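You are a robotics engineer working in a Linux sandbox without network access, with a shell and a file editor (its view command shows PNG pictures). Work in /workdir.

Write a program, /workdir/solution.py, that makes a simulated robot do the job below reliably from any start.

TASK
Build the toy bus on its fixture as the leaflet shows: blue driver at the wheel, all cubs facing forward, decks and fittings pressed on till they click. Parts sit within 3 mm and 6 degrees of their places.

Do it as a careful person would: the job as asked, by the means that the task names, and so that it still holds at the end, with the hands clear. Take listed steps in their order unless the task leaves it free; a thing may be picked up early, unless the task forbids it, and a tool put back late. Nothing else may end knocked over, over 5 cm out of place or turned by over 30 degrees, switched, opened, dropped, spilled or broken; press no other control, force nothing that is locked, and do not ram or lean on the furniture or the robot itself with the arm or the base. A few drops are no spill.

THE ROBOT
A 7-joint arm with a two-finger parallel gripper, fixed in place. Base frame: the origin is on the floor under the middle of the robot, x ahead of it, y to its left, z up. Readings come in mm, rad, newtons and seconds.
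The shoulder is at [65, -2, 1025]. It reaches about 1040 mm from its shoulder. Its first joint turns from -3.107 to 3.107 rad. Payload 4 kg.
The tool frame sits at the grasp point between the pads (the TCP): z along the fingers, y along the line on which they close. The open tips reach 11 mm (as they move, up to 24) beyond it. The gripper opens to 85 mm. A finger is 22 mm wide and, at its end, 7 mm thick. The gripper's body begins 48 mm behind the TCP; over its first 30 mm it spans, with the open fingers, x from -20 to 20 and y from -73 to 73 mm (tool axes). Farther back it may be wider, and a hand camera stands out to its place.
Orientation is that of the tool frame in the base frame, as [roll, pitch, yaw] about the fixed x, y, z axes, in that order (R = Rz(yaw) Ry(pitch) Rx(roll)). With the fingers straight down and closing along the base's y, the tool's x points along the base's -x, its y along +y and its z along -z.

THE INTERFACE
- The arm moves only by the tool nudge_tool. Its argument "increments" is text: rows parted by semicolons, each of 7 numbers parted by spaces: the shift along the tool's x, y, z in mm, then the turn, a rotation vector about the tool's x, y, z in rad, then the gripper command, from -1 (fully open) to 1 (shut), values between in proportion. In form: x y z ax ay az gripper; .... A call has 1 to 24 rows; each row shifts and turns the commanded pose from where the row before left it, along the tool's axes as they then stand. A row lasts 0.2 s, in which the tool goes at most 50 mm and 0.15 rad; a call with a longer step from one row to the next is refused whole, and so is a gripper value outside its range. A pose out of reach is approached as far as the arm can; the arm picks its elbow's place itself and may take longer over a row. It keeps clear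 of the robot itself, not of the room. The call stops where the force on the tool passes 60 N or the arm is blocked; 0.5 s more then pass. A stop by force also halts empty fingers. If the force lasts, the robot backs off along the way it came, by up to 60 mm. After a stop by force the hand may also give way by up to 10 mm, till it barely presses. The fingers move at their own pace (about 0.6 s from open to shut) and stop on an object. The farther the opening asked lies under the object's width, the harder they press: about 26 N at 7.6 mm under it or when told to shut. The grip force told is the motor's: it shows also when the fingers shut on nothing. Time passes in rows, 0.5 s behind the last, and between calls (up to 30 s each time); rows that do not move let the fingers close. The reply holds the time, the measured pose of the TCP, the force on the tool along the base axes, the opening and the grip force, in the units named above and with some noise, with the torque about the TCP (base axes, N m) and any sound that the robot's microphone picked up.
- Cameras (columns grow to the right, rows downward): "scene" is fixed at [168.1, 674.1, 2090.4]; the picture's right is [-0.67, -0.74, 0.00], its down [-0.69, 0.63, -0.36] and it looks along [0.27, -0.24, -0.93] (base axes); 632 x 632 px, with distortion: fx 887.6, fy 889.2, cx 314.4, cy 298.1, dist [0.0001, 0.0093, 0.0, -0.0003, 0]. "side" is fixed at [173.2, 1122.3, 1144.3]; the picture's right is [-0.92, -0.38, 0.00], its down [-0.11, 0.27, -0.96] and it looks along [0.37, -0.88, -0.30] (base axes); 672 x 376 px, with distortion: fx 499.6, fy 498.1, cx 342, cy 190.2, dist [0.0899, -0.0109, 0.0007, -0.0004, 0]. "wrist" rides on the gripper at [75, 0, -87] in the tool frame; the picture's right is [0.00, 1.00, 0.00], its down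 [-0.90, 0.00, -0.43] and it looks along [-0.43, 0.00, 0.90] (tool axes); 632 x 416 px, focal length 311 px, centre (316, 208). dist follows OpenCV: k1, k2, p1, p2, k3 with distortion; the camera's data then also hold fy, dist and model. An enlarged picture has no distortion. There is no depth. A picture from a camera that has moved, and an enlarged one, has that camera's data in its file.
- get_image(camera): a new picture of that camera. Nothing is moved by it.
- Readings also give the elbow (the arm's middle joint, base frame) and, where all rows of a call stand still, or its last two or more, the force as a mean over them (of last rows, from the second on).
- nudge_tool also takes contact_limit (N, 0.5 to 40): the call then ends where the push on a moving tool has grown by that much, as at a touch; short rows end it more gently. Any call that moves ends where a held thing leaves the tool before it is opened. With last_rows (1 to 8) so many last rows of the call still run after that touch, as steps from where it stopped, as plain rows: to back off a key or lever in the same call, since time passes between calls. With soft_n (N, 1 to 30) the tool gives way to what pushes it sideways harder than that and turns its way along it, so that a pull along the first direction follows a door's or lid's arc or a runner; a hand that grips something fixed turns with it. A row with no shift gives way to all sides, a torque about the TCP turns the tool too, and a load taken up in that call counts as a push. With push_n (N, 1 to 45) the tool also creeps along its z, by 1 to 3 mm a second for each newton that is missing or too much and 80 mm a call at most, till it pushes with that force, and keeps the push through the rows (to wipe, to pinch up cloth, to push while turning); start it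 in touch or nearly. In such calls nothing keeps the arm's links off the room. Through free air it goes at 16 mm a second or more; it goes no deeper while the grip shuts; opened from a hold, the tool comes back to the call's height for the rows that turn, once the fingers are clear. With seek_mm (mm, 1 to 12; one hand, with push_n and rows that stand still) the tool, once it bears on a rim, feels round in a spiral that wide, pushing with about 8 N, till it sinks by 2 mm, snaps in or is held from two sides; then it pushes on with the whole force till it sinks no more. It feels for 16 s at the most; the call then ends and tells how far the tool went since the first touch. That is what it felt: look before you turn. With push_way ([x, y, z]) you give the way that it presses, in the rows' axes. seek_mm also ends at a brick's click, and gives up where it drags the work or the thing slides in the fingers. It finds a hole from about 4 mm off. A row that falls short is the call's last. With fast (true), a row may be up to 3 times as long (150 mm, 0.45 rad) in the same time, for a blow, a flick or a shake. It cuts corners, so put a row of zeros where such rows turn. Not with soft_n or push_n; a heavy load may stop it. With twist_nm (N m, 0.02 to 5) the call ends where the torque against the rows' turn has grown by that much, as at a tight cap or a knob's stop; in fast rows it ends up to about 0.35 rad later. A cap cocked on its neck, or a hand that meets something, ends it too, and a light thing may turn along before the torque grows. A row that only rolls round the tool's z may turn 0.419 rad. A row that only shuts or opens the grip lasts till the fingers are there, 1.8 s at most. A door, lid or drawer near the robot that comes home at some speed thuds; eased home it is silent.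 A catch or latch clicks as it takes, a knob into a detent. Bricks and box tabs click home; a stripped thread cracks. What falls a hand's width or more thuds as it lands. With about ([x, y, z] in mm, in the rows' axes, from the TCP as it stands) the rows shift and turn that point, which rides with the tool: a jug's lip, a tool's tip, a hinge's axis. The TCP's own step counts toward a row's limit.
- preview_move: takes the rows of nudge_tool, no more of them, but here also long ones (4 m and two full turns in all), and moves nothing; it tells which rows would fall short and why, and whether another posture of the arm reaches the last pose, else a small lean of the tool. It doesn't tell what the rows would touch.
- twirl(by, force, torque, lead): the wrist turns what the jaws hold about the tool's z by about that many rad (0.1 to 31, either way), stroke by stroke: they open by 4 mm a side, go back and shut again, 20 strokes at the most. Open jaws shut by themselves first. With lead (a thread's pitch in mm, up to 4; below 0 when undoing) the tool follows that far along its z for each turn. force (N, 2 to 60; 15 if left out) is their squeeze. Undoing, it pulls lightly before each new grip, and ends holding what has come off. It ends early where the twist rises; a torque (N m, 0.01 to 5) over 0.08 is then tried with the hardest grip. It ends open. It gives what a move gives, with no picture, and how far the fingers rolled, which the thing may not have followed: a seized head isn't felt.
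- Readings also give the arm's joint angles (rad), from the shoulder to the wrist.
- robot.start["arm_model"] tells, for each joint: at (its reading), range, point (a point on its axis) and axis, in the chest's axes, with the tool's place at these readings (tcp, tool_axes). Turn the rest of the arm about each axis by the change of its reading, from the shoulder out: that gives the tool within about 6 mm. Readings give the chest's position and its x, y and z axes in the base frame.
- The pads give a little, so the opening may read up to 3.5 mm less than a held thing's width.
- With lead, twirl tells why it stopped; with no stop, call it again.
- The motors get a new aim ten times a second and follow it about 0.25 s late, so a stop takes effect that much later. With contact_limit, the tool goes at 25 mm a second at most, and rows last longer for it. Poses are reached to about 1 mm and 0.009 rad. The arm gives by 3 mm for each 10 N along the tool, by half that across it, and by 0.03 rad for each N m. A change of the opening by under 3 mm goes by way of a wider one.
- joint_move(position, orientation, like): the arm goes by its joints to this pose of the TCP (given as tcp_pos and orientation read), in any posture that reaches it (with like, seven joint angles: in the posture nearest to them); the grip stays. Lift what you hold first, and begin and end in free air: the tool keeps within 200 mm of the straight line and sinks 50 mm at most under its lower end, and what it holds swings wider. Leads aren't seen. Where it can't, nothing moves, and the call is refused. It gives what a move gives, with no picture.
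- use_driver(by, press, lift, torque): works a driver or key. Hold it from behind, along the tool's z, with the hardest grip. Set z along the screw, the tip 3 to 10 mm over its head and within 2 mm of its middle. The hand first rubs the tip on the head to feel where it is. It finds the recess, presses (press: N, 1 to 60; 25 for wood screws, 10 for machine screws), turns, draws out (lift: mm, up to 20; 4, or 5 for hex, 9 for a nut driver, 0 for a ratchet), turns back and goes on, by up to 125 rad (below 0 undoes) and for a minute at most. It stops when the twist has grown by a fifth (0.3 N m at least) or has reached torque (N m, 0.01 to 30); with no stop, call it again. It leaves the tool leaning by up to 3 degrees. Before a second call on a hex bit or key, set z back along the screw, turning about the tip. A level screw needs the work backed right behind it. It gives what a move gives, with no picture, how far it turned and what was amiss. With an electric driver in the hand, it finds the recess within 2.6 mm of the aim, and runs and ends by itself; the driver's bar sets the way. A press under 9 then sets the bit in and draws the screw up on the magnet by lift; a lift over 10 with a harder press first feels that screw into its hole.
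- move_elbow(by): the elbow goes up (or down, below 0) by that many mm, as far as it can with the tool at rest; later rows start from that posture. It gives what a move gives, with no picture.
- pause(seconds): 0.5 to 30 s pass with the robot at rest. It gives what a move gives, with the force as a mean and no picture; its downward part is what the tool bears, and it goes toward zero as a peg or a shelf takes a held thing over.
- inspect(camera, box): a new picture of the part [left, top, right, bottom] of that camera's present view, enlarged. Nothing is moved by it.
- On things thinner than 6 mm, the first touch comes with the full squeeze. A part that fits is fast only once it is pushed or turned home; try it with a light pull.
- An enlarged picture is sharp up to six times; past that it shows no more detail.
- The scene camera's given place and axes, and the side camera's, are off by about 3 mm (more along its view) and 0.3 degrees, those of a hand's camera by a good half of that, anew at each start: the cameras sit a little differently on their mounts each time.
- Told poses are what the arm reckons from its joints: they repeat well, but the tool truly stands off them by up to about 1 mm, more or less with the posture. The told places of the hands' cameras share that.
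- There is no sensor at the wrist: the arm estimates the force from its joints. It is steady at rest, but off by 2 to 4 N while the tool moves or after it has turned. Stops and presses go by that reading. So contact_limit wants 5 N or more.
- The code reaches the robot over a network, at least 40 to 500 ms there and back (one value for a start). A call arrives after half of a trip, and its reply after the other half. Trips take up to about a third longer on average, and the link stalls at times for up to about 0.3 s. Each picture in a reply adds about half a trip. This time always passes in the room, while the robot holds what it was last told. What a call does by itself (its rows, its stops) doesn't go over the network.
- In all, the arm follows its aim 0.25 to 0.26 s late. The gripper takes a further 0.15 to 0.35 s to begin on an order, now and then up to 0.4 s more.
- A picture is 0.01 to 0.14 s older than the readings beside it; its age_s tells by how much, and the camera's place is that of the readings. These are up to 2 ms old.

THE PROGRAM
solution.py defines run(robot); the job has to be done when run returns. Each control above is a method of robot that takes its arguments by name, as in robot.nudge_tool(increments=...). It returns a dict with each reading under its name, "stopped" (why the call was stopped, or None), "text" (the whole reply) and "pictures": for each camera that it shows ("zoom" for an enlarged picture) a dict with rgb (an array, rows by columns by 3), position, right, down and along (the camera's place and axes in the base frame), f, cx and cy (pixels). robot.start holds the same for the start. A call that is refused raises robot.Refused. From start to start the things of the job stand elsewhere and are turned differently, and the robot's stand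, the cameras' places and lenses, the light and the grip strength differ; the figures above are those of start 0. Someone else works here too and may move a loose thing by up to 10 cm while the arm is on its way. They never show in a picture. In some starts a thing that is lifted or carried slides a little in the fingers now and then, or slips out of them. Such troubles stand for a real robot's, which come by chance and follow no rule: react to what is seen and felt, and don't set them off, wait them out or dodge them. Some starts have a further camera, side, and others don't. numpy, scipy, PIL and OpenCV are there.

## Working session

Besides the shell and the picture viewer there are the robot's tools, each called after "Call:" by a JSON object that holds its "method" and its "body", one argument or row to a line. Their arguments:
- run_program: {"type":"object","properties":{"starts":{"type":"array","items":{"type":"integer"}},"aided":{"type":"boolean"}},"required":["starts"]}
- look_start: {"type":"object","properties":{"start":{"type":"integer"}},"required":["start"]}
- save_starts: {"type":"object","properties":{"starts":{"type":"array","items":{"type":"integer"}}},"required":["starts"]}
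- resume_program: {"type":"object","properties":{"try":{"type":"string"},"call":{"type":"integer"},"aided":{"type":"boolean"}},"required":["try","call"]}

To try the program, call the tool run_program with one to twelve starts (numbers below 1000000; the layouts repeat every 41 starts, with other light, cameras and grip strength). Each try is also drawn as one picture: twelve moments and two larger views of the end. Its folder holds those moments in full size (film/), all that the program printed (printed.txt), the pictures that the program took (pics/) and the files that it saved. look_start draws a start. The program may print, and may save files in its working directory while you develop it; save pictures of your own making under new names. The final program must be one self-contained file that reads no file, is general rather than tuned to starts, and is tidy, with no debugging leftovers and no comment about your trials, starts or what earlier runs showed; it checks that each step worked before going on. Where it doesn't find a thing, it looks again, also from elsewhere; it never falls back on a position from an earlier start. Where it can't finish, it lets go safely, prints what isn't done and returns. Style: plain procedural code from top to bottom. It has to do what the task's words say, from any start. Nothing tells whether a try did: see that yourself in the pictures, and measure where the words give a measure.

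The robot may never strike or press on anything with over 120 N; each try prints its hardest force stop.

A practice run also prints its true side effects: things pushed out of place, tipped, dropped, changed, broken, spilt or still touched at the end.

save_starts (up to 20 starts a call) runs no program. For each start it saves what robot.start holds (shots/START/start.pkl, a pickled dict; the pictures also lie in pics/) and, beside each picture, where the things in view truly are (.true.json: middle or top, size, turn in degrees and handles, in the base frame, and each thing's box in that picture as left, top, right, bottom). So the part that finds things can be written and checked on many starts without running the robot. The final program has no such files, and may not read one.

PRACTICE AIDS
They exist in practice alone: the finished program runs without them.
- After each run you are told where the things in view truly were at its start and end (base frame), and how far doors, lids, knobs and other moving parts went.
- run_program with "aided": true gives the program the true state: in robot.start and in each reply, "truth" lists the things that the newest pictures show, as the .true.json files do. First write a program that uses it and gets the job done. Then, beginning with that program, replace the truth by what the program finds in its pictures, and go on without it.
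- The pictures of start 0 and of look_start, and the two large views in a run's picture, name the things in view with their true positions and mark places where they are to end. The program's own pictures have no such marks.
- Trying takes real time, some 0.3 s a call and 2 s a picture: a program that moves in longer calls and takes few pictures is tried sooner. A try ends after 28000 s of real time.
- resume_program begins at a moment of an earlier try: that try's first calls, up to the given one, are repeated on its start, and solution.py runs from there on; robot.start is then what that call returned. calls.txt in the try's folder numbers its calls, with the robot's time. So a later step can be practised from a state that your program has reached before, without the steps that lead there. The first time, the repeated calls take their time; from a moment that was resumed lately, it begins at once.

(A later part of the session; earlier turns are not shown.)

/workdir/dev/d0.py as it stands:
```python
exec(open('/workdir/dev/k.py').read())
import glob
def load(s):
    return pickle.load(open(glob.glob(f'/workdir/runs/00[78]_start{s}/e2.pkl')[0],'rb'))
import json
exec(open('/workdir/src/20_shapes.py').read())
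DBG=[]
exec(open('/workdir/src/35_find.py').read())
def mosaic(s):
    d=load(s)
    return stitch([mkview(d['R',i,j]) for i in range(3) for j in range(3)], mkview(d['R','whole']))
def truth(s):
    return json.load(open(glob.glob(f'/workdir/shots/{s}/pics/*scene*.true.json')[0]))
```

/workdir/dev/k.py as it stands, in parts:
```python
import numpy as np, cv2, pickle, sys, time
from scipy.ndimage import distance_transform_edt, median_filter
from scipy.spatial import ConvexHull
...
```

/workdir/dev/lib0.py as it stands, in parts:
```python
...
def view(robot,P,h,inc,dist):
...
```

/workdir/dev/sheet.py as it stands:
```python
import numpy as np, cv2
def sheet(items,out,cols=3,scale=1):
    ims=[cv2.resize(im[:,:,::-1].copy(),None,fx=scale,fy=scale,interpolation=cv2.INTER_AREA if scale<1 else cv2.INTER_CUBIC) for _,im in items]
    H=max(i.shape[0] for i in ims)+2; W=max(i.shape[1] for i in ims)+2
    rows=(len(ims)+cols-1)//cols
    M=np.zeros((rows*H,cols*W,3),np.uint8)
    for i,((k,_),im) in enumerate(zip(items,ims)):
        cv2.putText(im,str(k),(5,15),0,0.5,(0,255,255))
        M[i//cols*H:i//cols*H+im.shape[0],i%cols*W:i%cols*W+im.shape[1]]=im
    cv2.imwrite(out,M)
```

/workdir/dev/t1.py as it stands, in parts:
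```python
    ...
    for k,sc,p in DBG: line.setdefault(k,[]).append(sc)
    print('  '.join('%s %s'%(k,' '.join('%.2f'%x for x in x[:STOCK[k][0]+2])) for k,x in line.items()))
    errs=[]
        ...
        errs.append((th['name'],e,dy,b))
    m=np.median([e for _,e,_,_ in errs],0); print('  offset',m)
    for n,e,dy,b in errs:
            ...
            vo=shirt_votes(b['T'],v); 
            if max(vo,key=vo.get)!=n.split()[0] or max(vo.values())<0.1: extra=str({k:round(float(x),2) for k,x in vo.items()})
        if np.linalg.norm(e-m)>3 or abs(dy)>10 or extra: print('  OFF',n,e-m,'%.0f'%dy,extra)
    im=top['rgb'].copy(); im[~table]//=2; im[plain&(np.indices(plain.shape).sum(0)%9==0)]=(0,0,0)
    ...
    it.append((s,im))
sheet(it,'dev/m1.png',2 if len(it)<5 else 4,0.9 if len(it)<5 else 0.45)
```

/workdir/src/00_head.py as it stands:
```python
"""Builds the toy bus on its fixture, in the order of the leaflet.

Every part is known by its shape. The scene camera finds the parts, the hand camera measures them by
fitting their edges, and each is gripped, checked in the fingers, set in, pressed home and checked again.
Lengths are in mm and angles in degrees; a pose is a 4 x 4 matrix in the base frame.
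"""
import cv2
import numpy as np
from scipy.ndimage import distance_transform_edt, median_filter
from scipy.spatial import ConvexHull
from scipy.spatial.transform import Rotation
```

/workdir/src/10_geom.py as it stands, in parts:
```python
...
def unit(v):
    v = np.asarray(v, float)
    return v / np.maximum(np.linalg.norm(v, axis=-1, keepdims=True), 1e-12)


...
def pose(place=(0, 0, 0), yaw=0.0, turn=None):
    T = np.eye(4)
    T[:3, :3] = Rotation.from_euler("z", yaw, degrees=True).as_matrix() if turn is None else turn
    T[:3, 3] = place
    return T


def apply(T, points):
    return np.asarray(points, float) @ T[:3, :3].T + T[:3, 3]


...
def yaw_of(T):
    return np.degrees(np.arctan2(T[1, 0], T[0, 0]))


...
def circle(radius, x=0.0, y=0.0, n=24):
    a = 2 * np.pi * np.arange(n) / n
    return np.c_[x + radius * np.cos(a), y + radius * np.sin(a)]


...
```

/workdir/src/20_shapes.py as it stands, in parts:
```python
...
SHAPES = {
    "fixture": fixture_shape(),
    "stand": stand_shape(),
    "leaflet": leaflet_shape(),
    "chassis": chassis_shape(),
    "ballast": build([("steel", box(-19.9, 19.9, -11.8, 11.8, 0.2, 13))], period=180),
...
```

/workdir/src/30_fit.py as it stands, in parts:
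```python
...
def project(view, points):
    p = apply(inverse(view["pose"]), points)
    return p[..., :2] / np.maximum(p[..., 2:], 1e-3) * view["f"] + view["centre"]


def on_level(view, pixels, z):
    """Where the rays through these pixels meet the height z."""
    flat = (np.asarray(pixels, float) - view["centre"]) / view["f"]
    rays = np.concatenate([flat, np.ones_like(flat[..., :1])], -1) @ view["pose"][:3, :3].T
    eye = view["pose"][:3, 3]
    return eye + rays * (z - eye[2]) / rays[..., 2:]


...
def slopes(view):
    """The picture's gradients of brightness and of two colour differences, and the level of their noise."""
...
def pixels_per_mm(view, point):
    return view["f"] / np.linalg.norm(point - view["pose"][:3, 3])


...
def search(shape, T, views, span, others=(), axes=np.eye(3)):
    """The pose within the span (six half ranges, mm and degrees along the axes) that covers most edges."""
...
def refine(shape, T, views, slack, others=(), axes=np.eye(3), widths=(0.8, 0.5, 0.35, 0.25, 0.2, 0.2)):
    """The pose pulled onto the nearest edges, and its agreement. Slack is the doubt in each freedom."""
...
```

View /workdir/dev/m1.png

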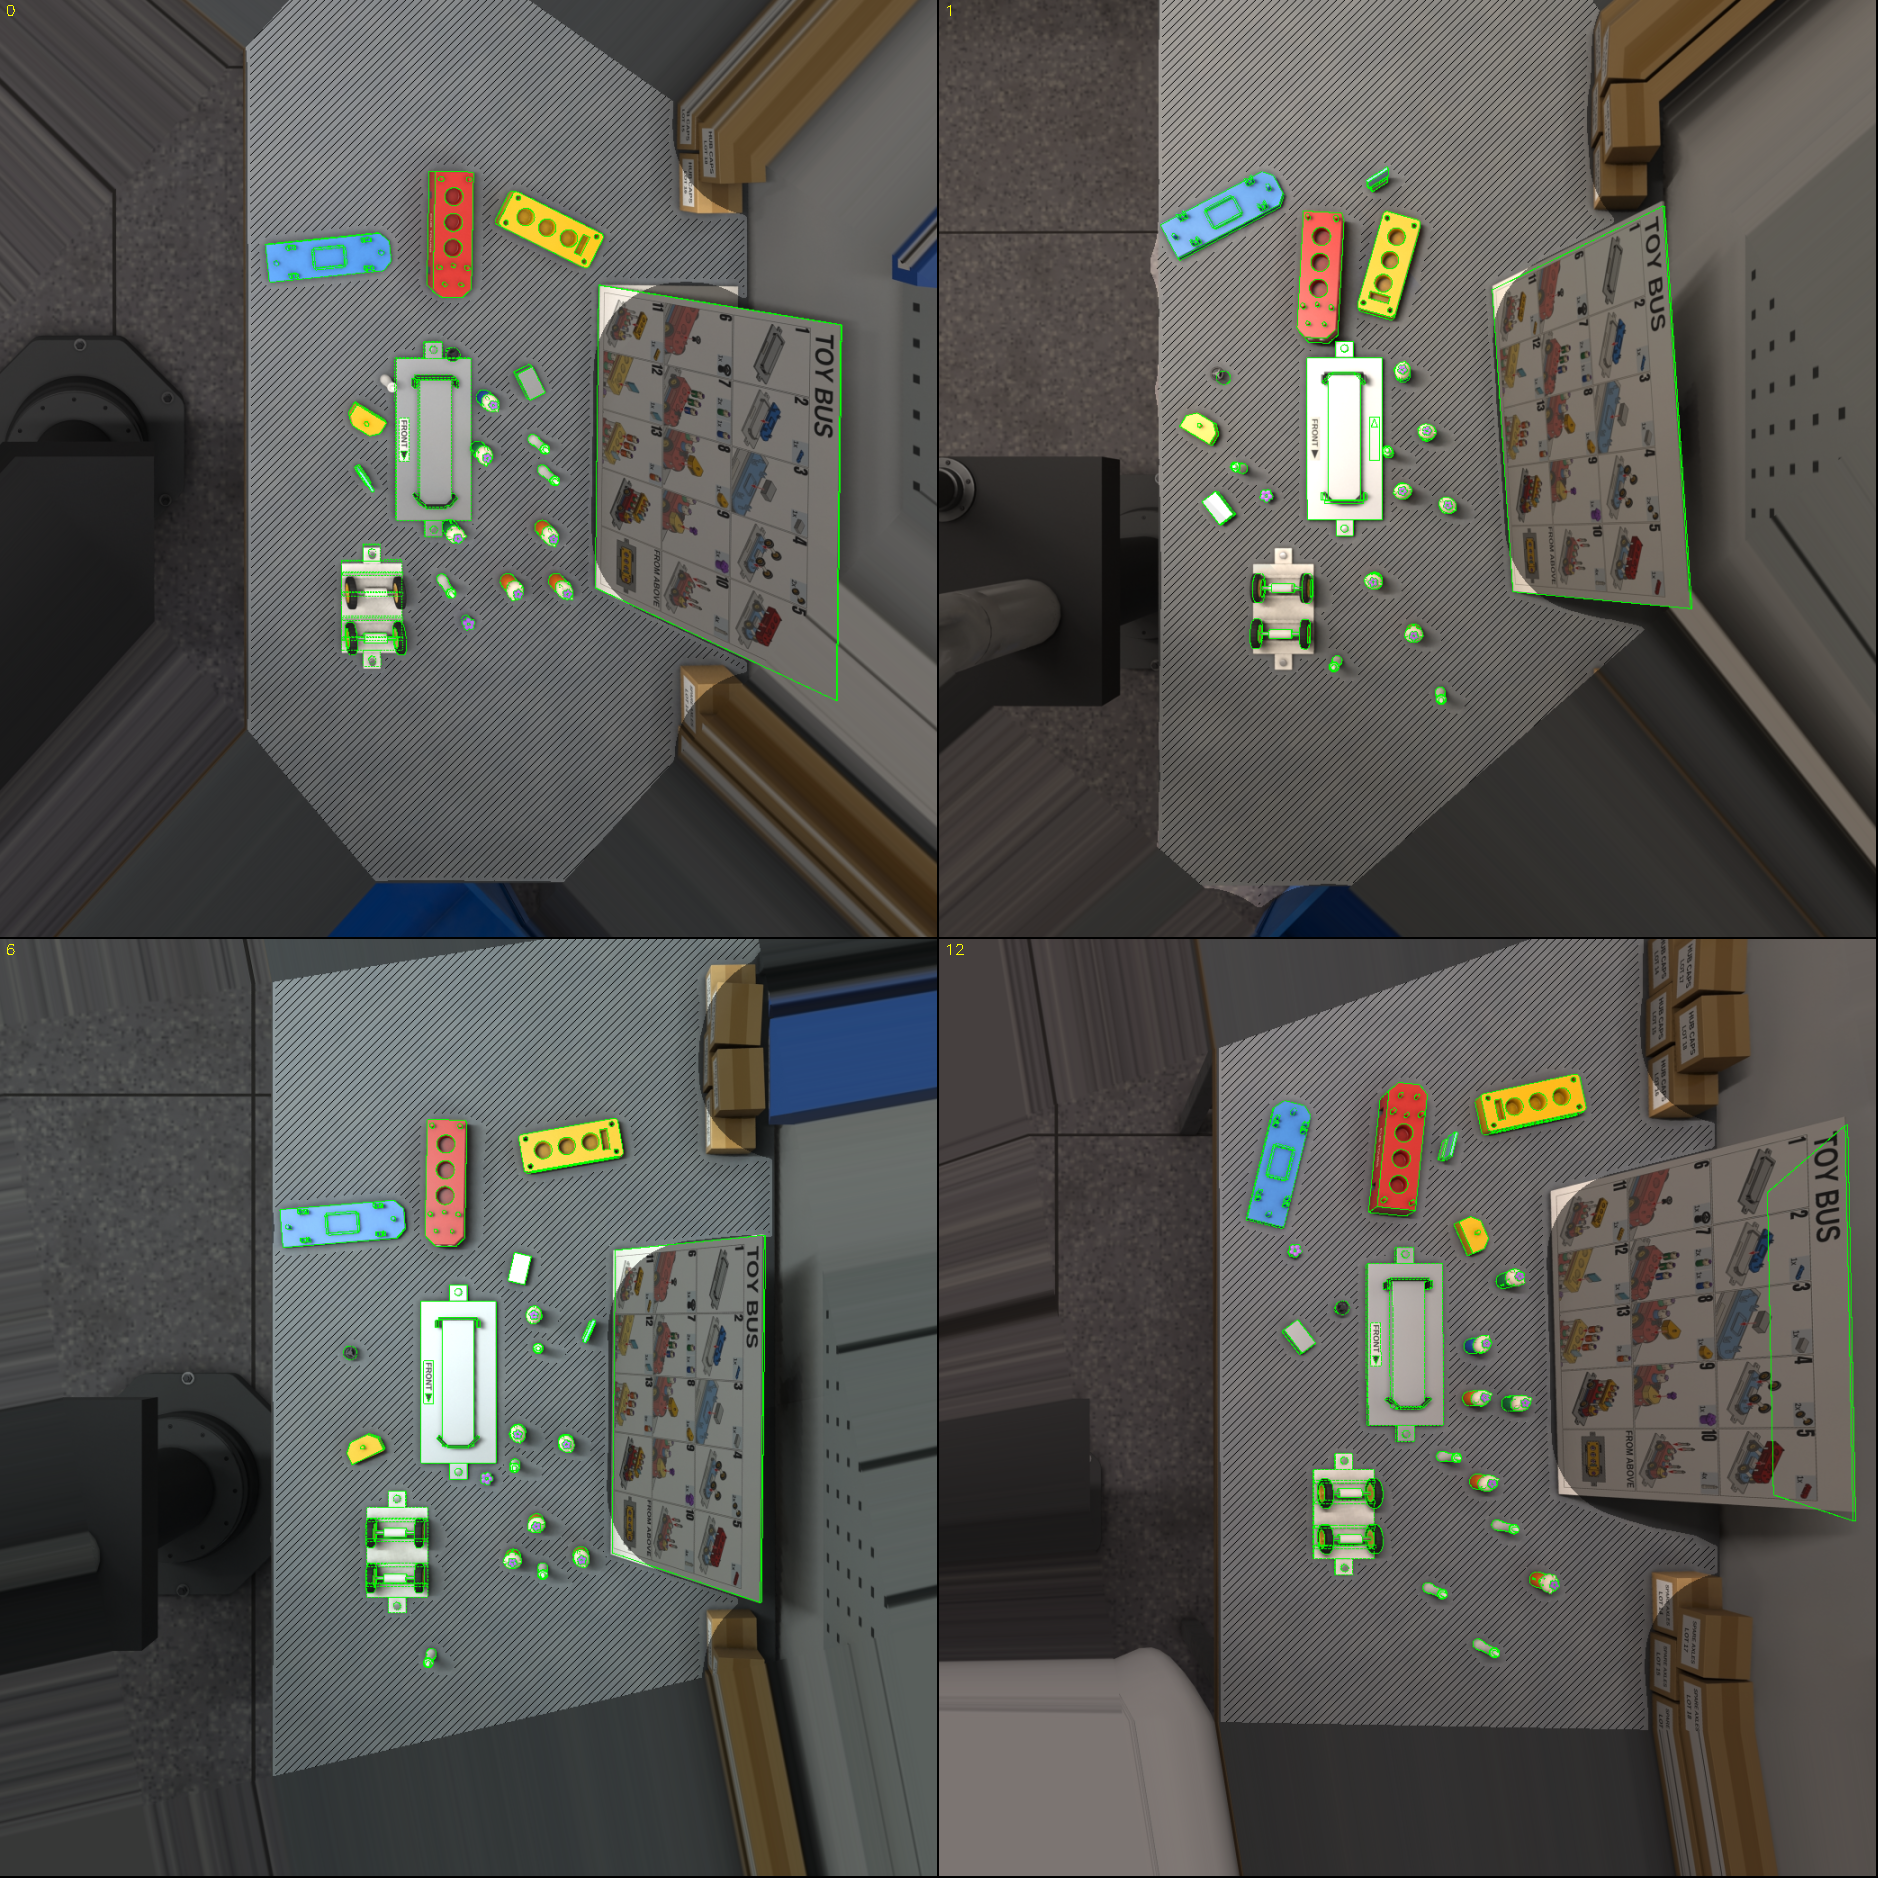

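```bash
cd /workdir && python3 - <<'EOF'
s=open('src/35_find.py').read()
a=s.index('def find_things')
s=s[:a]+'''def best_near(kind, view, seed, things, fallen):
    """The best fitting thing of this kind near the seed, with its score."""
    shape = SHAPES[kind]
    turns = turns_of(shape, [np.eye(3)] + (resting_turns(shape) if fallen and kind not in FURNITURE else []))
    near = as_blockers(thing for thing in things if np.linalg.norm(thing["T"][:3, 3] - seed) < 200)
    if kind == "leaflet":
        turns = [turn for turn in turns if turn[:, 0] @ unit(seed * [1, 1, 0]) > 0.5]
        seed = np.r_[apply(sweep(shape, turns, view, seed, 200)[0], shape["middle"])[:2], seed[2]]
    guesses = sweep(shape, turns, view, seed, min(0.8 * shape["radius"] + 6, 80), near if kind == "stand" else ())
    if shape["period"] == 360 and kind != "leaflet":
        guesses.append(judge(shape, guesses[0], view, near)[0] @ pose(yaw=180))
    judged = [dict(kind=kind, T=T, score=score) for T, score in (judge(shape, T, view, near) for T in guesses)]
    return max((thing for thing in judged if not clashes(thing, things)), key=lambda thing: thing["score"],
               default=dict(score=0))


def lacking(things):
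    counts = {kind: count - sum(thing["kind"] == kind for thing in things) for kind, (count, _) in STOCK.items()}
    return {kind: count for kind, count in counts.items() if count > 0}


def find_things(view, middle, radius, things, fallen=False):
    """Adds to the things those of the stock that are lacking and show in the view, near this middle of the table."""
    top = from_above(view, middle, radius, 0.8)
    plain, table = table_top(top)
    bare = spread(top["rgb"] * plain[..., None], 50) + 0.01 * np.median(top["rgb"][plain], 0)
    view["bare"] = dict(top, rgb=(bare / (spread(plain, 50)[..., None] + 0.01)).astype(np.float32))
    signs = paint_maps(top["rgb"], view["bare"]["rgb"])
    gx, gy, noise = slopes(top)
    signs.update(edges=np.sqrt((gx ** 2 + gy ** 2).sum(2)) > 4 * noise, bulk=~plain)
    free, doubtful = table.astype(np.float32), []
    for thing in things:
        blot(free, top, thing)
    for kind, count in lacking(things).items():
        shape, untried = SHAPES[kind], np.ones_like(free)
        for _ in range(count + (3 if shape["radius"] > 40 else 12)):
            shown = signs[STOCK[kind][1]] * (top["seen"] if kind == "leaflet" else free)
            density = (spread(shown, 0.35 * shape["radius"]) - spread(shown, 1.2 * shape["radius"])) * untried
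            y, x = np.unravel_index(density.argmax(), density.shape)
            if density[y, x] < 0.01 or kind not in lacking(things):
                break
            cv2.circle(untried, (int(x), int(y)), int(0.55 * shape["radius"]), 0, -1)
            seed = on_level(top, (x, y), middle[2] + shape["middle"][2])
            seed[2] = middle[2] + (3 if kind == "wheel set" and not fallen else 0)
            thing = best_near(kind, view, seed, things, fallen)
            DBG.append((kind, thing["score"], 0))
            if thing["score"] > 0.48:
                things.append(thing)
                blot(free, top, thing)
            elif thing["score"] > 0.25:
                doubtful.append(thing)
    for thing in sorted(doubtful, key=lambda thing: -thing["score"]):
        if thing["kind"] in lacking(things) and not clashes(thing, things):
            things.append(thing)
    return top, plain, table, free


'''
s=s.replace("score = edges * (0.3 + np.mean(paints, 0))","score = edges * (0.3 + sum(paints) / max(len(paints), 1))")
open('src/35_find.py','w').write(s)
s=open('dev/t1.py').read()
s=s.replace("for x in x[:STOCK[k][0]+2]","for x in x").replace("k,' '.join","k[:5],' '.join").replace("abs(dy)>10 or","(abs(dy)>10 and n[0]!='s') or").replace("max(vo,key=vo.get)!=n.split()[0] or max(vo.values())<0.1","max(vo,key=vo.get)!=n.split()[0] and max(vo.values())>0.02")
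s=s.replace("print('  offset',m)","fx=[x for x in things if x['kind']=='fixture']; lf=[x for x in things if x['kind']=='leaflet']; print('  offset',m,'fixture',[(x['T'][:2,3]-m,round(yaw_of(x['T']))) for x in fx],'leaflet',[(x['T'][:2,3]-m,round(yaw_of(x['T']))) for x in lf],lacking(things))")
s=s.replace("'dev/m1.png'","'dev/m%d.png'%(1 if int(sys.argv[1])<10 else 2)")
open('dev/t1.py','w').write(s)
EOF
export OMP_NUM_THREADS=1 OPENBLAS_NUM_THREADS=1; (python3 dev/t1.py 0 1 2 3 4 5 6 7 8 9 > /tmp/a.txt 2>&1 &  python3 dev/t1.py 10 11 12 13 14 15 16 17 18 19 > /tmp/b.txt 2>&1; wait); cat /tmp/a.txt /tmp/b.txt
```

```text
== 0 16.8s 21
leafl 0.23 0.53  chass 0.67  lower 0.72  upper 0.82  wheel 0.70 0.71  fixtu 0.45 0.65  stand 0.00 0.00 0.00 0.00  bonne 0.60  cub 0.09 0.64 0.70 0.69 0.75 0.08 0.69 0.62  flowe 0.69  winds 0.77  steer 0.78  pilla 0.09 0.12 0.10 0.12 0.12 0.00 0.70 0.09 0.22 0.71 0.72 0.00 0.10 0.00 0.10 0.09  balla 0.35 0.13 0.35 0.21 0.22 0.00 0.35 0.00 0.35 0.49
  offset [0.43 1.98] fixture [(array([549.63, 239.77]), -90)] leaflet [(array([779.46, 242.61]), -1)] {'stand': 1, 'pillar': 1}
  OFF ballast weight [-219.17 -372.28] -26 
  OFF deck pillar [205.09 -83.45] 0 
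== 1 23.2s 22
leafl 0.12 0.13 0.27 0.54  chass 0.47 0.50  lower 0.66  upper 0.71  wheel 0.71 0.69  fixtu 0.59  stand 0.00 0.00 0.00 0.24  bonne 0.49  cub 0.13 0.58 0.61 0.58 0.70 0.70 0.48 0.13 0.13 0.13 0.13 0.13 0.13 0.47 0.47 0.47 0.47 0.47  flowe 0.66  winds 0.68  steer 0.10 0.10 0.10 0.24 0.00 0.00 0.17 0.10 0.36 0.00 0.14 0.09 0.17  pilla 0.19 0.14 0.42 0.18 0.58 0.59 0.08 0.14 0.47 0.00 0.28 0.00 0.18 0.00 0.17 0.07  balla 0.20 0.14 0.15 0.59
  offset [13.44  0.35] fixture [(array([499.76, 240.68]), 90)] leaflet [(array([720.36, 238.06]), 4)] {'stand': 1}
  OFF bus chassis [-0.67  1.88] -180 
  OFF steering wheel [ 7.6  -4.94] -43 
== 2 20.0s 21
leafl 0.12 0.08 0.08 0.15  chass 0.49  lower 0.76  upper 0.79  wheel 0.66 0.66  fixtu 0.36 0.38 0.25 0.27  stand 0.14 0.22 0.16 0.22  bonne 0.71  cub 0.10 0.63 0.61 0.67 0.51 0.67 0.69  flowe 0.65  winds 0.64  steer 0.15 0.00 0.39 0.23 0.23 0.15 0.23 0.00 0.00 0.08 0.12 0.00 0.11  pilla 0.34 0.15 0.53 0.52 0.10 0.21 0.07 0.30 0.55 0.31 0.37 0.07 0.29 0.29 0.08 0.05  balla 0.19 0.45 0.71
  offset [ 0.22 -1.42] fixture [(array([550.15, 138.75]), -90)] leaflet [] {'leaflet': 1, 'stand': 1}
  OFF bus chassis [ 0.66 -0.45] 180 
== 3 18.6s 20
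leafl 0.17 0.21 0.35 0.13  chass 0.56  lower 0.70  upper 0.70  wheel 0.73 0.69  fixtu 0.63  stand 0.00 0.00 0.00 0.00  bonne 0.56  cub 0.71 0.09 0.74 0.71 0.64 0.68 0.70  flowe 0.61  winds 0.71  steer 0.76  pilla 0.12 0.10 0.12 0.14 0.12 0.11 0.07 0.65 0.19 0.11 0.14 0.00 0.08 0.12 0.10 0.73  balla 0.19 0.21 0.22 0.19 0.23 0.19 0.19 0.22 0.19 0.48 0.00 0.15 0.23
  offset [-5.49 -7.34] fixture [(array([549.69, 190.26]), -90)] leaflet [(array([-105.3 ,  360.63]), 84)] {'stand': 1, 'pillar': 2}
  OFF ballast weight [  35.34 -233.99] -34 
  OFF deck pillar [ 126.69 -171.99] 0 
== 4 17.1s 21
leafl 0.23 0.23 0.21 0.22  chass 0.66  lower 0.75  upper 0.68  wheel 0.72 0.72  fixtu 0.71  stand 0.00 0.00 0.00 0.40  bonne 0.81  cub 0.09 0.71 0.72 0.71 0.67 0.68 0.69  flowe 0.68  winds 0.75  steer 0.76  pilla 0.12 0.07 0.13 0.12 0.13 0.11 0.21 0.13 0.11 0.71 0.17 0.08 0.26 0.69 0.00 0.63  balla 0.19 0.21 0.23 0.23 0.22 0.48 0.15 0.21 0.17 0.37 0.79
  offset [-1.27  8.6 ] fixture [(array([600.03, 290.1 ]), -90)] leaflet [] {'leaflet': 1, 'pillar': 1}
== 5 16.1s 23
leafl 0.25 0.29 0.25 0.30  chass 0.58  lower 0.73  upper 0.80  wheel 0.69 0.65  fixtu 0.68  stand 0.00 0.00 0.56  bonne 0.56  cub 0.11 0.68 0.68 0.65 0.72 0.72 0.74  flowe 0.70  winds 0.67  steer 0.77  pilla 0.13 0.13 0.13 0.10 0.13 0.07 0.10 0.00 0.10 0.74 0.11 0.67 0.00 0.13 0.72 0.69  balla 0.32 0.33 0.25 0.37 0.34 0.34 0.36 0.00 0.36 0.27 0.00 0.32 0.51
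  offset [ 0.38 -1.16] fixture [(array([649.53, 240.55]), -90)] leaflet [(array([ 23.58, 417.07]), 79)] {}
== 6 16.7s 23
leafl 0.21 0.17 0.37 0.19  chass 0.64  lower 0.87  upper 0.57  wheel 0.77 0.76  fixtu 0.76  stand 0.00 0.00 0.61  bonne 0.53  cub 0.13 0.73 0.64 0.74 0.73 0.52 0.54  flowe 0.67  winds 0.63  steer 0.18 0.54  pilla 0.06 0.07 0.55 0.56 0.06 0.17 0.07 0.60 0.06 0.11 0.61  balla 0.21 0.20 0.20 0.24 0.90
  offset [-13.12  -4.41] fixture [(array([599.56, 239.89]), -90)] leaflet [(array([816.57, 212.72]), -1)] {}
== 7 20.0s 23
leafl 0.28 0.23 0.09 0.44  chass 0.63  lower 0.69  upper 0.80  wheel 0.66 0.66  fixtu 0.55  stand 0.00 0.00 0.00 0.53  bonne 0.59  cub 0.08 0.76 0.73 0.65 0.66 0.66 0.73  flowe 0.67  winds 0.73  steer 0.90  pilla 0.12 0.08 0.07 0.00 0.00 0.65 0.10 0.73 0.68 0.00 0.08 0.73  balla 0.29 0.30 0.30 0.00 0.00 0.00 0.37 0.28 0.29 0.31 0.31 0.39 0.51
  offset [-5.32 -0.91] fixture [(array([449.55, 139.5 ]), -90)] leaflet [(array([631.52,  58.55]), -1)] {}
  OFF ballast weight [ 279.99 -225.7 ] 64 
== 8 19.3s 23
leafl 0.21 0.44 0.24 0.15  chass 0.53  lower 0.58  upper 0.71  wheel 0.74 0.72  fixtu 0.50  stand 0.00 0.00 0.62  bonne 0.79  cub 0.18 0.75 0.65 0.70 0.70 0.68 0.71  flowe 0.68  winds 0.46 0.44 0.46 0.42 0.44 0.41 0.46 0.46 0.39  steer 0.77  pilla 0.10 0.10 0.10 0.55 0.11 0.12 0.10 0.59 0.65 0.16 0.10 0.63  balla 0.18 0.26 0.25 0.18 0.22 0.18 0.73
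  offset [-7.   -3.16] fixture [(array([549.6 , 239.74]), 90)] leaflet [(array([769.98, 182.44]), 2)] {}
  OFF bus chassis [ 0.04 -3.27] 1 
== 9 12.5s 23
leafl 0.22 0.50  chass 0.69  lower 0.63  upper 0.68  wheel 0.77 0.77  fixtu 0.71  stand 0.00 0.00 0.73  bonne 0.69  cub 0.09 0.73 0.72 0.72 0.79 0.70 0.72  flowe 0.54  winds 0.66  steer 0.77  pilla 0.65 0.58 0.16 0.16 0.00 0.63 0.61  balla 0.78
  offset [-7.63  3.58] fixture [(array([500.18, 339.86]), -90)] leaflet [(array([710.63, 430.29]), -1)] {}
== 10 12.4s 23
leafl 0.61  chass 0.57  lower 0.59  upper 0.78  wheel 0.77 0.79  fixtu 0.73  stand 0.00 0.00 0.00 0.59  bonne 0.75  cub 0.13 0.55 0.72 0.70 0.68 0.62 0.72  flowe 0.67  winds 0.71  steer 0.70  pilla 0.10 0.11 0.16 0.54 0.09 0.62 0.13 0.10 0.18 0.63 0.64  balla 0.22 0.20 0.20 0.28 0.89
  offset [1.81 1.25] fixture [(array([449.91, 190.34]), -90)] leaflet [(array([659.72, 241.3 ]), -2)] {}
  OFF bus chassis [-1.24  1.69] -179 
  OFF orange passenger cub [ 1.12 -0.81] -153 
== 11 18.4s 23
leafl 0.48  chass 0.54  lower 0.64  upper 0.57  wheel 0.71 0.74  fixtu 0.72  stand 0.00 0.00 0.63  bonne 0.59  cub 0.10 0.69 0.65 0.71 0.67 0.48 0.63 0.15 0.12 0.09 0.11 0.10 0.48 0.47 0.48 0.47 0.47 0.48  flowe 0.69  winds 0.56  steer 0.56  pilla 0.20 0.24 0.19 0.12 0.52 0.55 0.49 0.00 0.11 0.09 0.21 0.24 0.15 0.63  balla 0.13 0.17 0.17 0.72
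  offset [-1.42  4.86] fixture [(array([600.19, 190.12]), -90)] leaflet [(array([816.48, 179.58]), 3)] {}
== 12 16.5s 22
leafl 0.10 0.07 0.13 0.15  chass 0.58  lower 0.69  upper 0.65  wheel 0.72 0.70  fixtu 0.70  stand 0.00 0.00 0.59  bonne 0.78  cub 0.11 0.71 0.64 0.74 0.73 0.66 0.73  flowe 0.64  winds 0.72  steer 0.82  pilla 0.12 0.14 0.12 0.09 0.67 0.13 0.70 0.70 0.12 0.72  balla 0.20 0.22 0.24 0.22 0.22 0.19 0.00 0.22 0.00 0.20 0.25 0.20 0.70
  offset [-4.58 -3.01] fixture [(array([599.39, 290.09]), -90)] leaflet [] {'leaflet': 1}
== 13 19.5s 23
leafl 0.24 0.09 0.20 0.43  chass 0.63  lower 0.73  upper 0.73  wheel 0.68 0.69  fixtu 0.46 0.23 0.33 0.67  stand 0.00 0.00 0.62  bonne 0.55  cub 0.09 0.72 0.73 0.69 0.69 0.71 0.64  flowe 0.65  winds 0.72  steer 0.79  pilla 0.12 0.11 0.12 0.09 0.70 0.69 0.00 0.08 0.11 0.12 0.00 0.12 0.67 0.66  balla 0.26 0.25 0.21 0.25 0.00 0.24 0.15 0.00 0.13 0.24 0.26 0.19 0.22
  offset [-1.84 -3.39] fixture [(array([549.49, 339.77]), -90)] leaflet [(array([758.82, 333.19]), 1)] {}
  OFF ballast weight [225.71 211.33] -63 
== 14 20.3s 22
leafl 0.30 0.40 0.17 0.40  chass 0.60  lower 0.69  upper 0.63  wheel 0.19 0.20 0.17 0.72 0.73  fixtu 0.51  stand 0.00 0.00 0.00 0.00  bonne 0.59  cub 0.09 0.66 0.70 0.68 0.70 0.68 0.62  flowe 0.66  winds 0.77  steer 0.16 0.15 0.12 0.77  pilla 0.06 0.14 0.12 0.23 0.62 0.12 0.57 0.24 0.23 0.23 0.53 0.19 0.57  balla 0.24 0.23 0.23 0.46 0.40 0.56
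  offset [5.52 0.48] fixture [(array([649.87, 190.13]), 90)] leaflet [(array([861.46, 184.73]), -1)] {'stand': 1}
== 15 18.0s 23
leafl 0.24 0.17 0.58  chass 0.61  lower 0.70  upper 0.77  wheel 0.72 0.71  fixtu 0.68  stand 0.00 0.00 0.00 0.61  bonne 0.77  cub 0.10 0.69 0.70 0.70 0.70 0.67 0.77  flowe 0.64  winds 0.36 0.37 0.36 0.36 0.37 0.43 0.39 0.40 0.36 0.47 0.43  steer 0.80  pilla 0.12 0.12 0.07 0.12 0.66 0.00 0.12 0.62 0.67 0.62  balla 0.22 0.18 0.21 0.24 0.00 0.21 0.22 0.21 0.00 0.14 0.26 0.25 0.65
  offset [3.13 2.56] fixture [(array([549.54, 290.16]), -90)] leaflet [(array([758.26, 327.45]), -3)] {}
  OFF bus chassis [0.81 2.01] 180 
== 16 16.0s 21
leafl 0.11 0.18 0.14 0.19  chass 0.62  lower 0.71  upper 0.69  wheel 0.68 0.69  fixtu 0.66  stand 0.00 0.00 0.00 0.00  bonne 0.71  cub 0.11 0.73 0.69 0.66 0.54 0.68 0.11 0.11 0.72  flowe 0.65  winds 0.55  steer 0.76  pilla 0.13 0.12 0.10 0.11 0.18 0.71 0.16 0.11 0.00 0.72 0.71 0.69  balla 0.32 0.32 0.29 0.24 0.45 0.36 0.32 0.00 0.32 0.00 0.32 0.27 0.26
  offset [ 6.   -5.86] fixture [(array([649.88, 240.45]), -90)] leaflet [] {'leaflet': 1, 'stand': 1}
  OFF ballast weight [   2.35 -226.21] 17 
== 17 14.4s 23
leafl 0.15 0.14 0.49  chass 0.76  lower 0.71  upper 0.53  wheel 0.72 0.75  fixtu 0.69  stand 0.00 0.00 0.00 0.59  bonne 0.77  cub 0.09 0.58 0.09 0.68 0.68 0.72 0.69 0.63  flowe 0.65  winds 0.58  steer 0.79  pilla 0.70 0.70 0.66 0.66  balla 0.00 0.00 0.00 0.71
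  offset [-2.34 -0.26] fixture [(array([599.52, 139.9 ]), -90)] leaflet [(array([820.05, 119.76]), 1)] {}
  OFF orange passenger cub [0.85 0.48] 179 
== 18 19.3s 22
leafl 0.14 0.10 0.07 0.20  chass 0.67  lower 0.81  upper 0.83  wheel 0.66 0.67  fixtu 0.57  stand 0.00 0.00 0.15 0.63  bonne 0.80  cub 0.13 0.62 0.69 0.58 0.69 0.64 0.69  flowe 0.64  winds 0.75  steer 0.37 0.10 0.00 0.08 0.00 0.00 0.04 0.00 0.00 0.10 0.13 0.00 0.16  pilla 0.33 0.54 0.00 0.39 0.54 0.16 0.14 0.07 0.22 0.21 0.33 0.00 0.35 0.00 0.07 0.00  balla 0.15 0.48 0.25 0.89
  offset [2.03 3.21] fixture [(array([550.19, 189.08]), -90)] leaflet [] {'leaflet': 1}
  OFF steering wheel [10.04 -6.1 ] -51 
== 19 13.0s 20
leafl 0.51  chass 0.67  lower 0.71  upper 0.82  wheel 0.65 0.66  fixtu 0.63  stand 0.00 0.00 0.00 0.10  bonne 0.60  cub 0.08 0.71 0.71 0.68 0.68 0.66 0.73  flowe 0.68  winds 0.67  steer 0.84  pilla 0.06 0.06 0.11 0.12 0.10 0.00 0.22 0.11 0.00 0.00 0.13 0.64 0.11 0.10 0.15 0.68  balla 0.26 0.19 0.17 0.17 0.25 0.49
  offset [ 0.28 -2.64] fixture [(array([499.5, 139.5]), -90)] leaflet [(array([707.35, 161.27]), 0)] {'stand': 1, 'pillar': 2}
  OFF ballast weight [ 111.4  -383.39] -56 
  OFF deck pillar [-54.19  23.16] 0 
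  OFF deck pillar [ 85.81 116.16] 0 
```

```bash
cd /workdir && python3 - <<'EOF'
s=open('src/35_find.py').read()
s=s.replace('''    near = distance_transform_edt(~np.pad(plain, 110)) < 100
    return plain, (distance_transform_edt(near) > 96)[110:-110, 110:-110] & top["seen"]
''','''    closed = distance_transform_edt(distance_transform_edt(~np.pad(plain, 40)) < 32)[40:-40, 40:-40] > 31
    return plain, binary_fill_holes(closed | plain) & top["seen"]
''')
a=s.index('def blot'); b=s.index('def as_blockers')
s=s[:a]+'''def blot(mask, view, thing):
    """Clears the pixels of the mask that the thing accounts for."""
    shape, T = SHAPES[thing["kind"]], thing["T"]
    rim = int((5 + shape["radius"] ** 2 / 8000) * pixels_per_mm(view, T[:3, 3]))
    for solid in shape["solids"]:
        outline = cv2.convexHull(np.round(project(view, apply(T, solid))).astype(np.int32))
        cv2.polylines(cv2.fillConvexPoly(mask, outline, 0), [outline], True, 0, rim)


'''+s[b:]
s=s.replace("black=(light < 0.62)","black=(light < 0.8)")
s=s.replace('''"leaflet": (1, "white")''','''"leaflet": (1, "print")''').replace('''"wheel set": (2, "black")''','''"wheel set": (2, "dark")''').replace('''"steering wheel": (1, "black")''','''"steering wheel": (1, "dark")''')
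s=s.replace('''    signs.update(edges=np.sqrt((gx ** 2 + gy ** 2).sum(2)) > 4 * noise, bulk=~plain)
''','''    edges = np.sqrt((gx ** 2 + gy ** 2).sum(2)) > 4 * noise
    signs.update(edges=edges, bulk=~plain, dark=signs["black"] & edges,
                 print=edges * spread(signs["white"], 8) * (top["seen"] & ~table & (distance_transform_edt(~table) < 200)))
''')
s=s.replace('''(top["seen"] if kind == "leaflet" else free)''','''(1 if kind == "leaflet" else free)''')
s=s.replace('''        seed = np.r_[apply(sweep(shape, turns, view, seed, 200)[0], shape["middle"])[:2], seed[2]]
''','''        for reach in (200, 120):
            seed = np.r_[apply(sweep(shape, turns, view, seed, reach)[0], shape["middle"])[:2], seed[2]]
''')
s=s.replace('''    if shape["period"] == 360 and kind != "leaflet":
        guesses.append(judge(shape, guesses[0], view, near)[0] @ pose(yaw=180))
    judged = [dict(kind=kind, T=T, score=score) for T, score in (judge(shape, T, view, near) for T in guesses)]
    return max((thing for thing in judged if not clashes(thing, things)), key=lambda thing: thing["score"],
               default=dict(score=0))
''','''    judged = sorted((judge(shape, T, view, near) for T in guesses), key=lambda pair: -pair[1])
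    if shape["period"] == 360 and kind != "leaflet":
        judged.append(judge(shape, judged[0][0] @ pose(yaw=180), view, near))
    found = [dict(kind=kind, T=T, score=score) for T, score in judged]
    return max((thing for thing in found if not clashes(thing, things)), key=lambda thing: thing["score"],
               default=dict(score=0))
''')
s=s.replace('''    widths = np.geomspace(max(1.0, shape["radius"] / 40), 0.4, 6)
    T, agreement = refine(shape, T, [top], (5, 5, 0, 0, 0, 8), others, widths=widths)
''','''    doubt = max(1.5, shape["radius"] / 25)
    T = search(shape, T, [top], (doubt, doubt, 0, 0, 0, 4 if shape["period"] else 0), others)
    T, agreement = refine(shape, T, [top], (5, 5, 0, 0, 0, 8), others, widths=np.geomspace(0.8, 0.4, 4) * max(1, doubt / 4))
''')
a=s.index('    free, doubtful =')
s=s[:a]+'''    free = table.astype(np.float32)
    for thing in things:
        blot(free, top, thing)
    for kind, count in lacking(things).items():
        shape, untried, doubtful = SHAPES[kind], np.ones_like(free), []
        for _ in range(count + (2 if shape["radius"] > 40 else 10)):
            shown = signs[STOCK[kind][1]] * (1 if kind == "leaflet" else free)
            density = (spread(shown, 0.35 * shape["radius"]) - spread(shown, 1.2 * shape["radius"])) * untried
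            y, x = np.unravel_index(density.argmax(), density.shape)
            if density[y, x] < 0.01 or kind not in lacking(things):
                break
            cv2.circle(untried, (int(x), int(y)), int(0.55 * shape["radius"]), 0, -1)
            seed = on_level(top, (x, y), middle[2] + shape["middle"][2])
            seed[2] = middle[2] + (3 if kind == "wheel set" and not fallen else 0)
            thing = best_near(kind, view, seed, things, fallen)
            DBG.append((kind, thing["score"], 0))
            if thing["score"] > 0.6:
                things.append(thing)
                blot(free, top, thing)
            elif thing["score"] > 0.3:
                doubtful.append(thing)
                blot(untried, top, thing)
        for thing in sorted(doubtful, key=lambda thing: -thing["score"]):
            if kind in lacking(things) and not clashes(thing, things):
                things.append(thing)
                blot(free, top, thing)
    return top, plain, table, free


'''
open('src/35_find.py','w').write(s)
for f in ('src/00_head.py','dev/k.py'):
    s=open(f).read()
    s=s.replace('import distance_transform_edt','import binary_fill_holes, distance_transform_edt')
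    open(f,'w').write(s)
EOF
cat > dev/all.sh <<'EOF'
export OMP_NUM_THREADS=1 OPENBLAS_NUM_THREADS=1; cd /workdir; (python3 dev/t1.py 0 1 2 3 4 5 6 7 8 9 > /tmp/a.txt 2>&1 &  python3 dev/t1.py 10 11 12 13 14 15 16 17 18 19 > /tmp/b.txt 2>&1; wait); cat /tmp/a.txt /tmp/b.txt | sed 's/array(//g; s/0\.\([0-9][0-9]\) /\1 /g'
EOF
bash dev/all.sh
```

```text
== 0 15.7s 23
leafl 53 53 53  chass 67  lower 72  upper 82  wheel 14 69 70  fixtu 66  stand 61  bonne 62  cub 09 64 70 69 75 09 69 62  flowe 69  winds 78  steer 82  pilla 70 71 72 10 62  balla 0.69
  offset [37 2.01] fixture [([549.69, 239.84]), -90)] leaflet [([779.51, 242.58]), -1)] {}
== 1 21.5s 23
leafl 58 60 59  chass 60  lower 69  upper 71  wheel 71 69  fixtu 59 59 59  stand 62  bonne 50 49 50 49 49 51 50 49 51  cub 13 58 61 58 70 71 48 14 13 13 13 13 13 58 57 58  flowe 67  winds 68  steer 47 29 18 19 14 04 00 17 22 16 04  pilla 17 42 59 58 47 00 00 18 00 07 05 00 00 00  balla 59 21 25 27 59 00 27 27 27 00 0.00
  offset [13.44  0.36] fixture [([499.77, 240.68]), 90)] leaflet [([720.06, 243.86]), 4)] {}
  OFF steering wheel [ 7.59 -4.94] -43 
== 2 18.0s 23
leafl 64  chass 56 56 56  lower 76  upper 79  wheel 66 65  fixtu 42 46 48  stand 67  bonne 72  cub 12 63 61 67 51 67 69 12 12 11 12 13 51 52 53 51  flowe 65  winds 66  steer 37 16 21 26 16 13 13 14 13 23 12  pilla 37 53 52 10 55 05 00 00 06 00 05 00 05 00  balla 0.62
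  offset [ 22 -1.42] fixture [([550.15, 139.68]), -90)] leaflet [([773.28,  84.25]), -2)] {}
  OFF steering wheel [11.51 -5.55] 30 
== 3 16.0s 23
leafl 42 22 30  chass 63  lower 70  upper 84  wheel 18 72 69  fixtu 62  stand 58 17 00  bonne 58 58 58 58 58 58 58 58 58  cub 71 74 70 11 64 68 70  flowe 61  winds 71  steer 79  pilla 65 73 69 65  balla 0.64
  offset [-5.63 -6.96] fixture [([549.84, 189.9 ]), -90)] leaflet [([771.87, 195.76]), -2)] {}
== 4 12.7s 22
leafl 19 24 22  chass 65  lower 75  upper 68  wheel 74 71  fixtu 71  stand 60  bonne 81  cub 10 72 73 71 67 67 69  flowe 68  winds 75  steer 81  pilla 63 70 18 69 64  balla 0.79
  offset [-1.27  8.61] fixture [([600.04, 289.93]), -90)] leaflet [] {'leaflet': 1}
== 5 14.1s 23
leafl 40 37 20  chass 63  lower 73  upper 80  wheel 18 65 69  fixtu 68  stand 61  bonne 56 56 56 56 56 56 56 55  cub 11 69 68 74 72 72 65  flowe 70  winds 67  steer 77  pilla 74 66 72 69  balla 0.75
  offset [ 39 -1.01] fixture [([649.53, 240.4 ]), -90)] leaflet [([1092.65,   20.84]), 75)] {}
== 6 20.4s 23
leafl 47 45 45  chass 64  lower 87  upper 56 57 57  wheel 77 76  fixtu 76  stand 62  bonne 53 53 53 53 53 53 53 28 19  cub 13 73 64 74 74 52 54 13 13 11 13 13 13 54 53 52  flowe 67  winds 63  steer 72  pilla 55 56 17 60 00 61 03 00 00 04 00 16 00 04  balla 0.90
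  offset [-13.12  -4.41] fixture [([599.56, 239.88]), -90)] leaflet [([817.12, 205.19]), 0)] {}
== 7 18.4s 23
leafl 44 15 45  chass 66  lower 69  upper 80  wheel 66 66  fixtu 58 57 57  stand 53 19 54  bonne 59 58 58 58 58 58 58 58 49  cub 08 76 72 65 66 65 73  flowe 67  winds 73  steer 91  pilla 65 74 68 73  balla 0.63
  offset [-5.32 -0.63] fixture [([449.54, 139.18]), -90)] leaflet [([629.57,  59.57]), -2)] {}
== 8 18.4s 23
leafl 47 47 48  chass 56 57 57  lower 60  upper 72  wheel 71 74  fixtu 62  stand 61  bonne 79  cub 17 74 65 70 70 69 72  flowe 68  winds 46 46 46 46 46 46 46 46 38  steer 81  pilla 55 59 17 65 00 62 00 03 00 00 16 00 00 00  balla 15 0.73
  offset [-7.1  -3.16] fixture [([549.74, 239.57]), -90)] leaflet [([770.26, 180.95]), 2)] {}
== 9 14.4s 23
leafl 53 54 54  chass 73  lower 63  upper 68  wheel 77 77  fixtu 71  stand 73  bonne 68  cub 74 71 71 79 09 70 72  flowe 53 54 54 54 54 53 54  winds 67  steer 82  pilla 64 58 16 16 62 61 05 16 16 00 16 05 00 00  balla 0.78
  offset [-7.58  3.57] fixture [([500.14, 339.85]), -90)] leaflet [([711.47, 431.23]), -2)] {}
== 10 13.5s 23
leafl 65  chass 64  lower 59 60  upper 78  wheel 79 77  fixtu 73  stand 59 22 59  bonne 75  cub 13 58 72 70 68 62 72 14 14 15 14 14 67  flowe 67  winds 72  steer 79  pilla 61 54 16 63 64 12 16 16 00 16 00 00 00 00  balla 0.89
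  offset [1.81 1.25] fixture [([449.92, 190.32]), -90)] leaflet [([659.72, 241.35]), -2)] {}
== 11 22.2s 23
leafl 50 52 51  chass 63  lower 65  upper 57 57 57  wheel 71 74  fixtu 74  stand 63  bonne 60  cub 11 69 65 71 68 48 63 13 14 11 13 13 48 47 48 47  flowe 69  winds 56 55 55 56 55 56 56 40  steer 72  pilla 49 51 11 55 00 11 63 09 00 11 00 00 00 00  balla 0.72
  offset [-1.42  5.33] fixture [([600.2 , 189.65]), -90)] leaflet [([816.74, 174.44]), 3)] {}
== 12 10.9s 23
leafl 66  chass 61  lower 68  upper 65  wheel 72 70  fixtu 70  stand 59 11 08  bonne 78  cub 10 71 64 74 73 66 73  flowe 64  winds 72  steer 86  pilla 67 70 70 72  balla 0.71
  offset [-4.58 -3.01] fixture [([599.38, 290.09]), -90)] leaflet [([807.7 , 292.82]), 2)] {}
== 13 14.0s 23
leafl 33 43 43  chass 64  lower 73  upper 71  wheel 67 69  fixtu 67  stand 62  bonne 54 54 54 54 54 55 54 50 33 55  cub 10 72 72 69 68 71 64  flowe 65  winds 72  steer 84  pilla 70 69 67 66  balla 00 0.62
  offset [-1.95 -3.38] fixture [([549.6 , 339.72]), -90)] leaflet [([758.91, 333.18]), 1)] {}
== 14 20.9s 23
leafl 40 40 40  chass 71  lower 69  upper 63  wheel 73 72  fixtu 69  stand 69  bonne 59 59 59 59 59 59 59 41 29 20  cub 09 67 70 68 70 68 62  flowe 66  winds 77  steer 83  pilla 57 62 13 53 57 12 13 00 11 12 09 13 57 53  balla 56 56 22 56 56 11 56 24 00 21 0.56
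  offset [5.52 0.56] fixture [([649.92, 190.05]), -90)] leaflet [([861.44, 184.67]), -1)] {}
== 15 13.2s 23
leafl 58 58 58  chass 69  lower 69  upper 77  wheel 71 72  fixtu 68  stand 62  bonne 78  cub 09 69 70 70 70 67 77  flowe 64  winds 69  steer 84  pilla 66 62 67 62  balla 0.65
  offset [3.13 2.57] fixture [([549.55, 290.16]), -90)] leaflet [([758.26, 327.45]), -3)] {}
== 16 14.3s 23
leafl 22 33 19  chass 63  lower 71  upper 69  wheel 69 68  fixtu 66  stand 62  bonne 72  cub 10 73 69 66 66 68 12 10 72  flowe 64  winds 56 55 55 55 55 56 55 55  steer 79  pilla 71 72 71 69  balla 57 56 24 56 24 25 58 58 18 26 0.56
  offset [ 5.92 -5.65] fixture [([649.95, 240.23]), -90)] leaflet [([1247.14,   21.84]), 70)] {}
== 17 14.6s 23
leafl 48 49 48  chass 76  lower 71  upper 65  wheel 72 75  fixtu 69  stand 58 58 58  bonne 77  cub 09 68 09 68 65 72 69 63  flowe 65  winds 58 58 58 58 58 58 58 58 58  steer 84  pilla 69 70 66 66  balla 0.71
  offset [-2.34 -0.24] fixture [([599.52, 139.88]), -90)] leaflet [([820.05, 119.74]), 1)] {}
== 18 20.3s 23
leafl 38 56 56  chass 68  lower 81  upper 83  wheel 66 68  fixtu 59 25 47  stand 62  bonne 80  cub 13 62 69 58 69 64 69 11 11 13 13 12 61  flowe 64  winds 75  steer 36 17 11 12 00 12 13 13 09 00 10  pilla 53 54 39 16 35 00 00 00 04 04 00 00 04 00  balla 0.89
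  offset [2.03 3.21] fixture [([550.22, 189.09]), -90)] leaflet [([757.01, 167.25]), -2)] {}
  OFF steering wheel [145 -6.15] -11 
== 19 16.4s 23
leafl 57 58 57  chass 69  lower 71  upper 82  wheel 11 65 65  fixtu 63  stand 57 57 57  bonne 60 60  cub 09 72 71 68 68 65 74  flowe 67  winds 67  steer 86  pilla 68 68 66 64  balla 0.73
  offset [ 29 -2.92] fixture [([499.48, 139.66]), -90)] leaflet [([706.71, 162.32]), 0)] {}
```

```bash
cd /workdir && cat > dev/t.py <<'EOF'
exec(open('/workdir/dev/d0.py').read())
it=[]
for s,p in ((1,(340,328)),(2,(411,168)),(18,(479,256))):
    v=mosaic(s); t=from_above(v,np.array([*p,740.]),30,5); it.append((s,t['rgb']))
v=mosaic(1); t=from_above(v,np.array([513,240,740.]),150,1); it.append((1,t['rgb']))
for s in (4,5,16):
    v=mosaic(s); t=from_above(v,np.array([900,250,740.]),500,0.3); it.append((s,t['rgb']))
sheet(it,'dev/m1.png',4,1.4)
EOF
python3 dev/t.py
```

```text
(no output)
```

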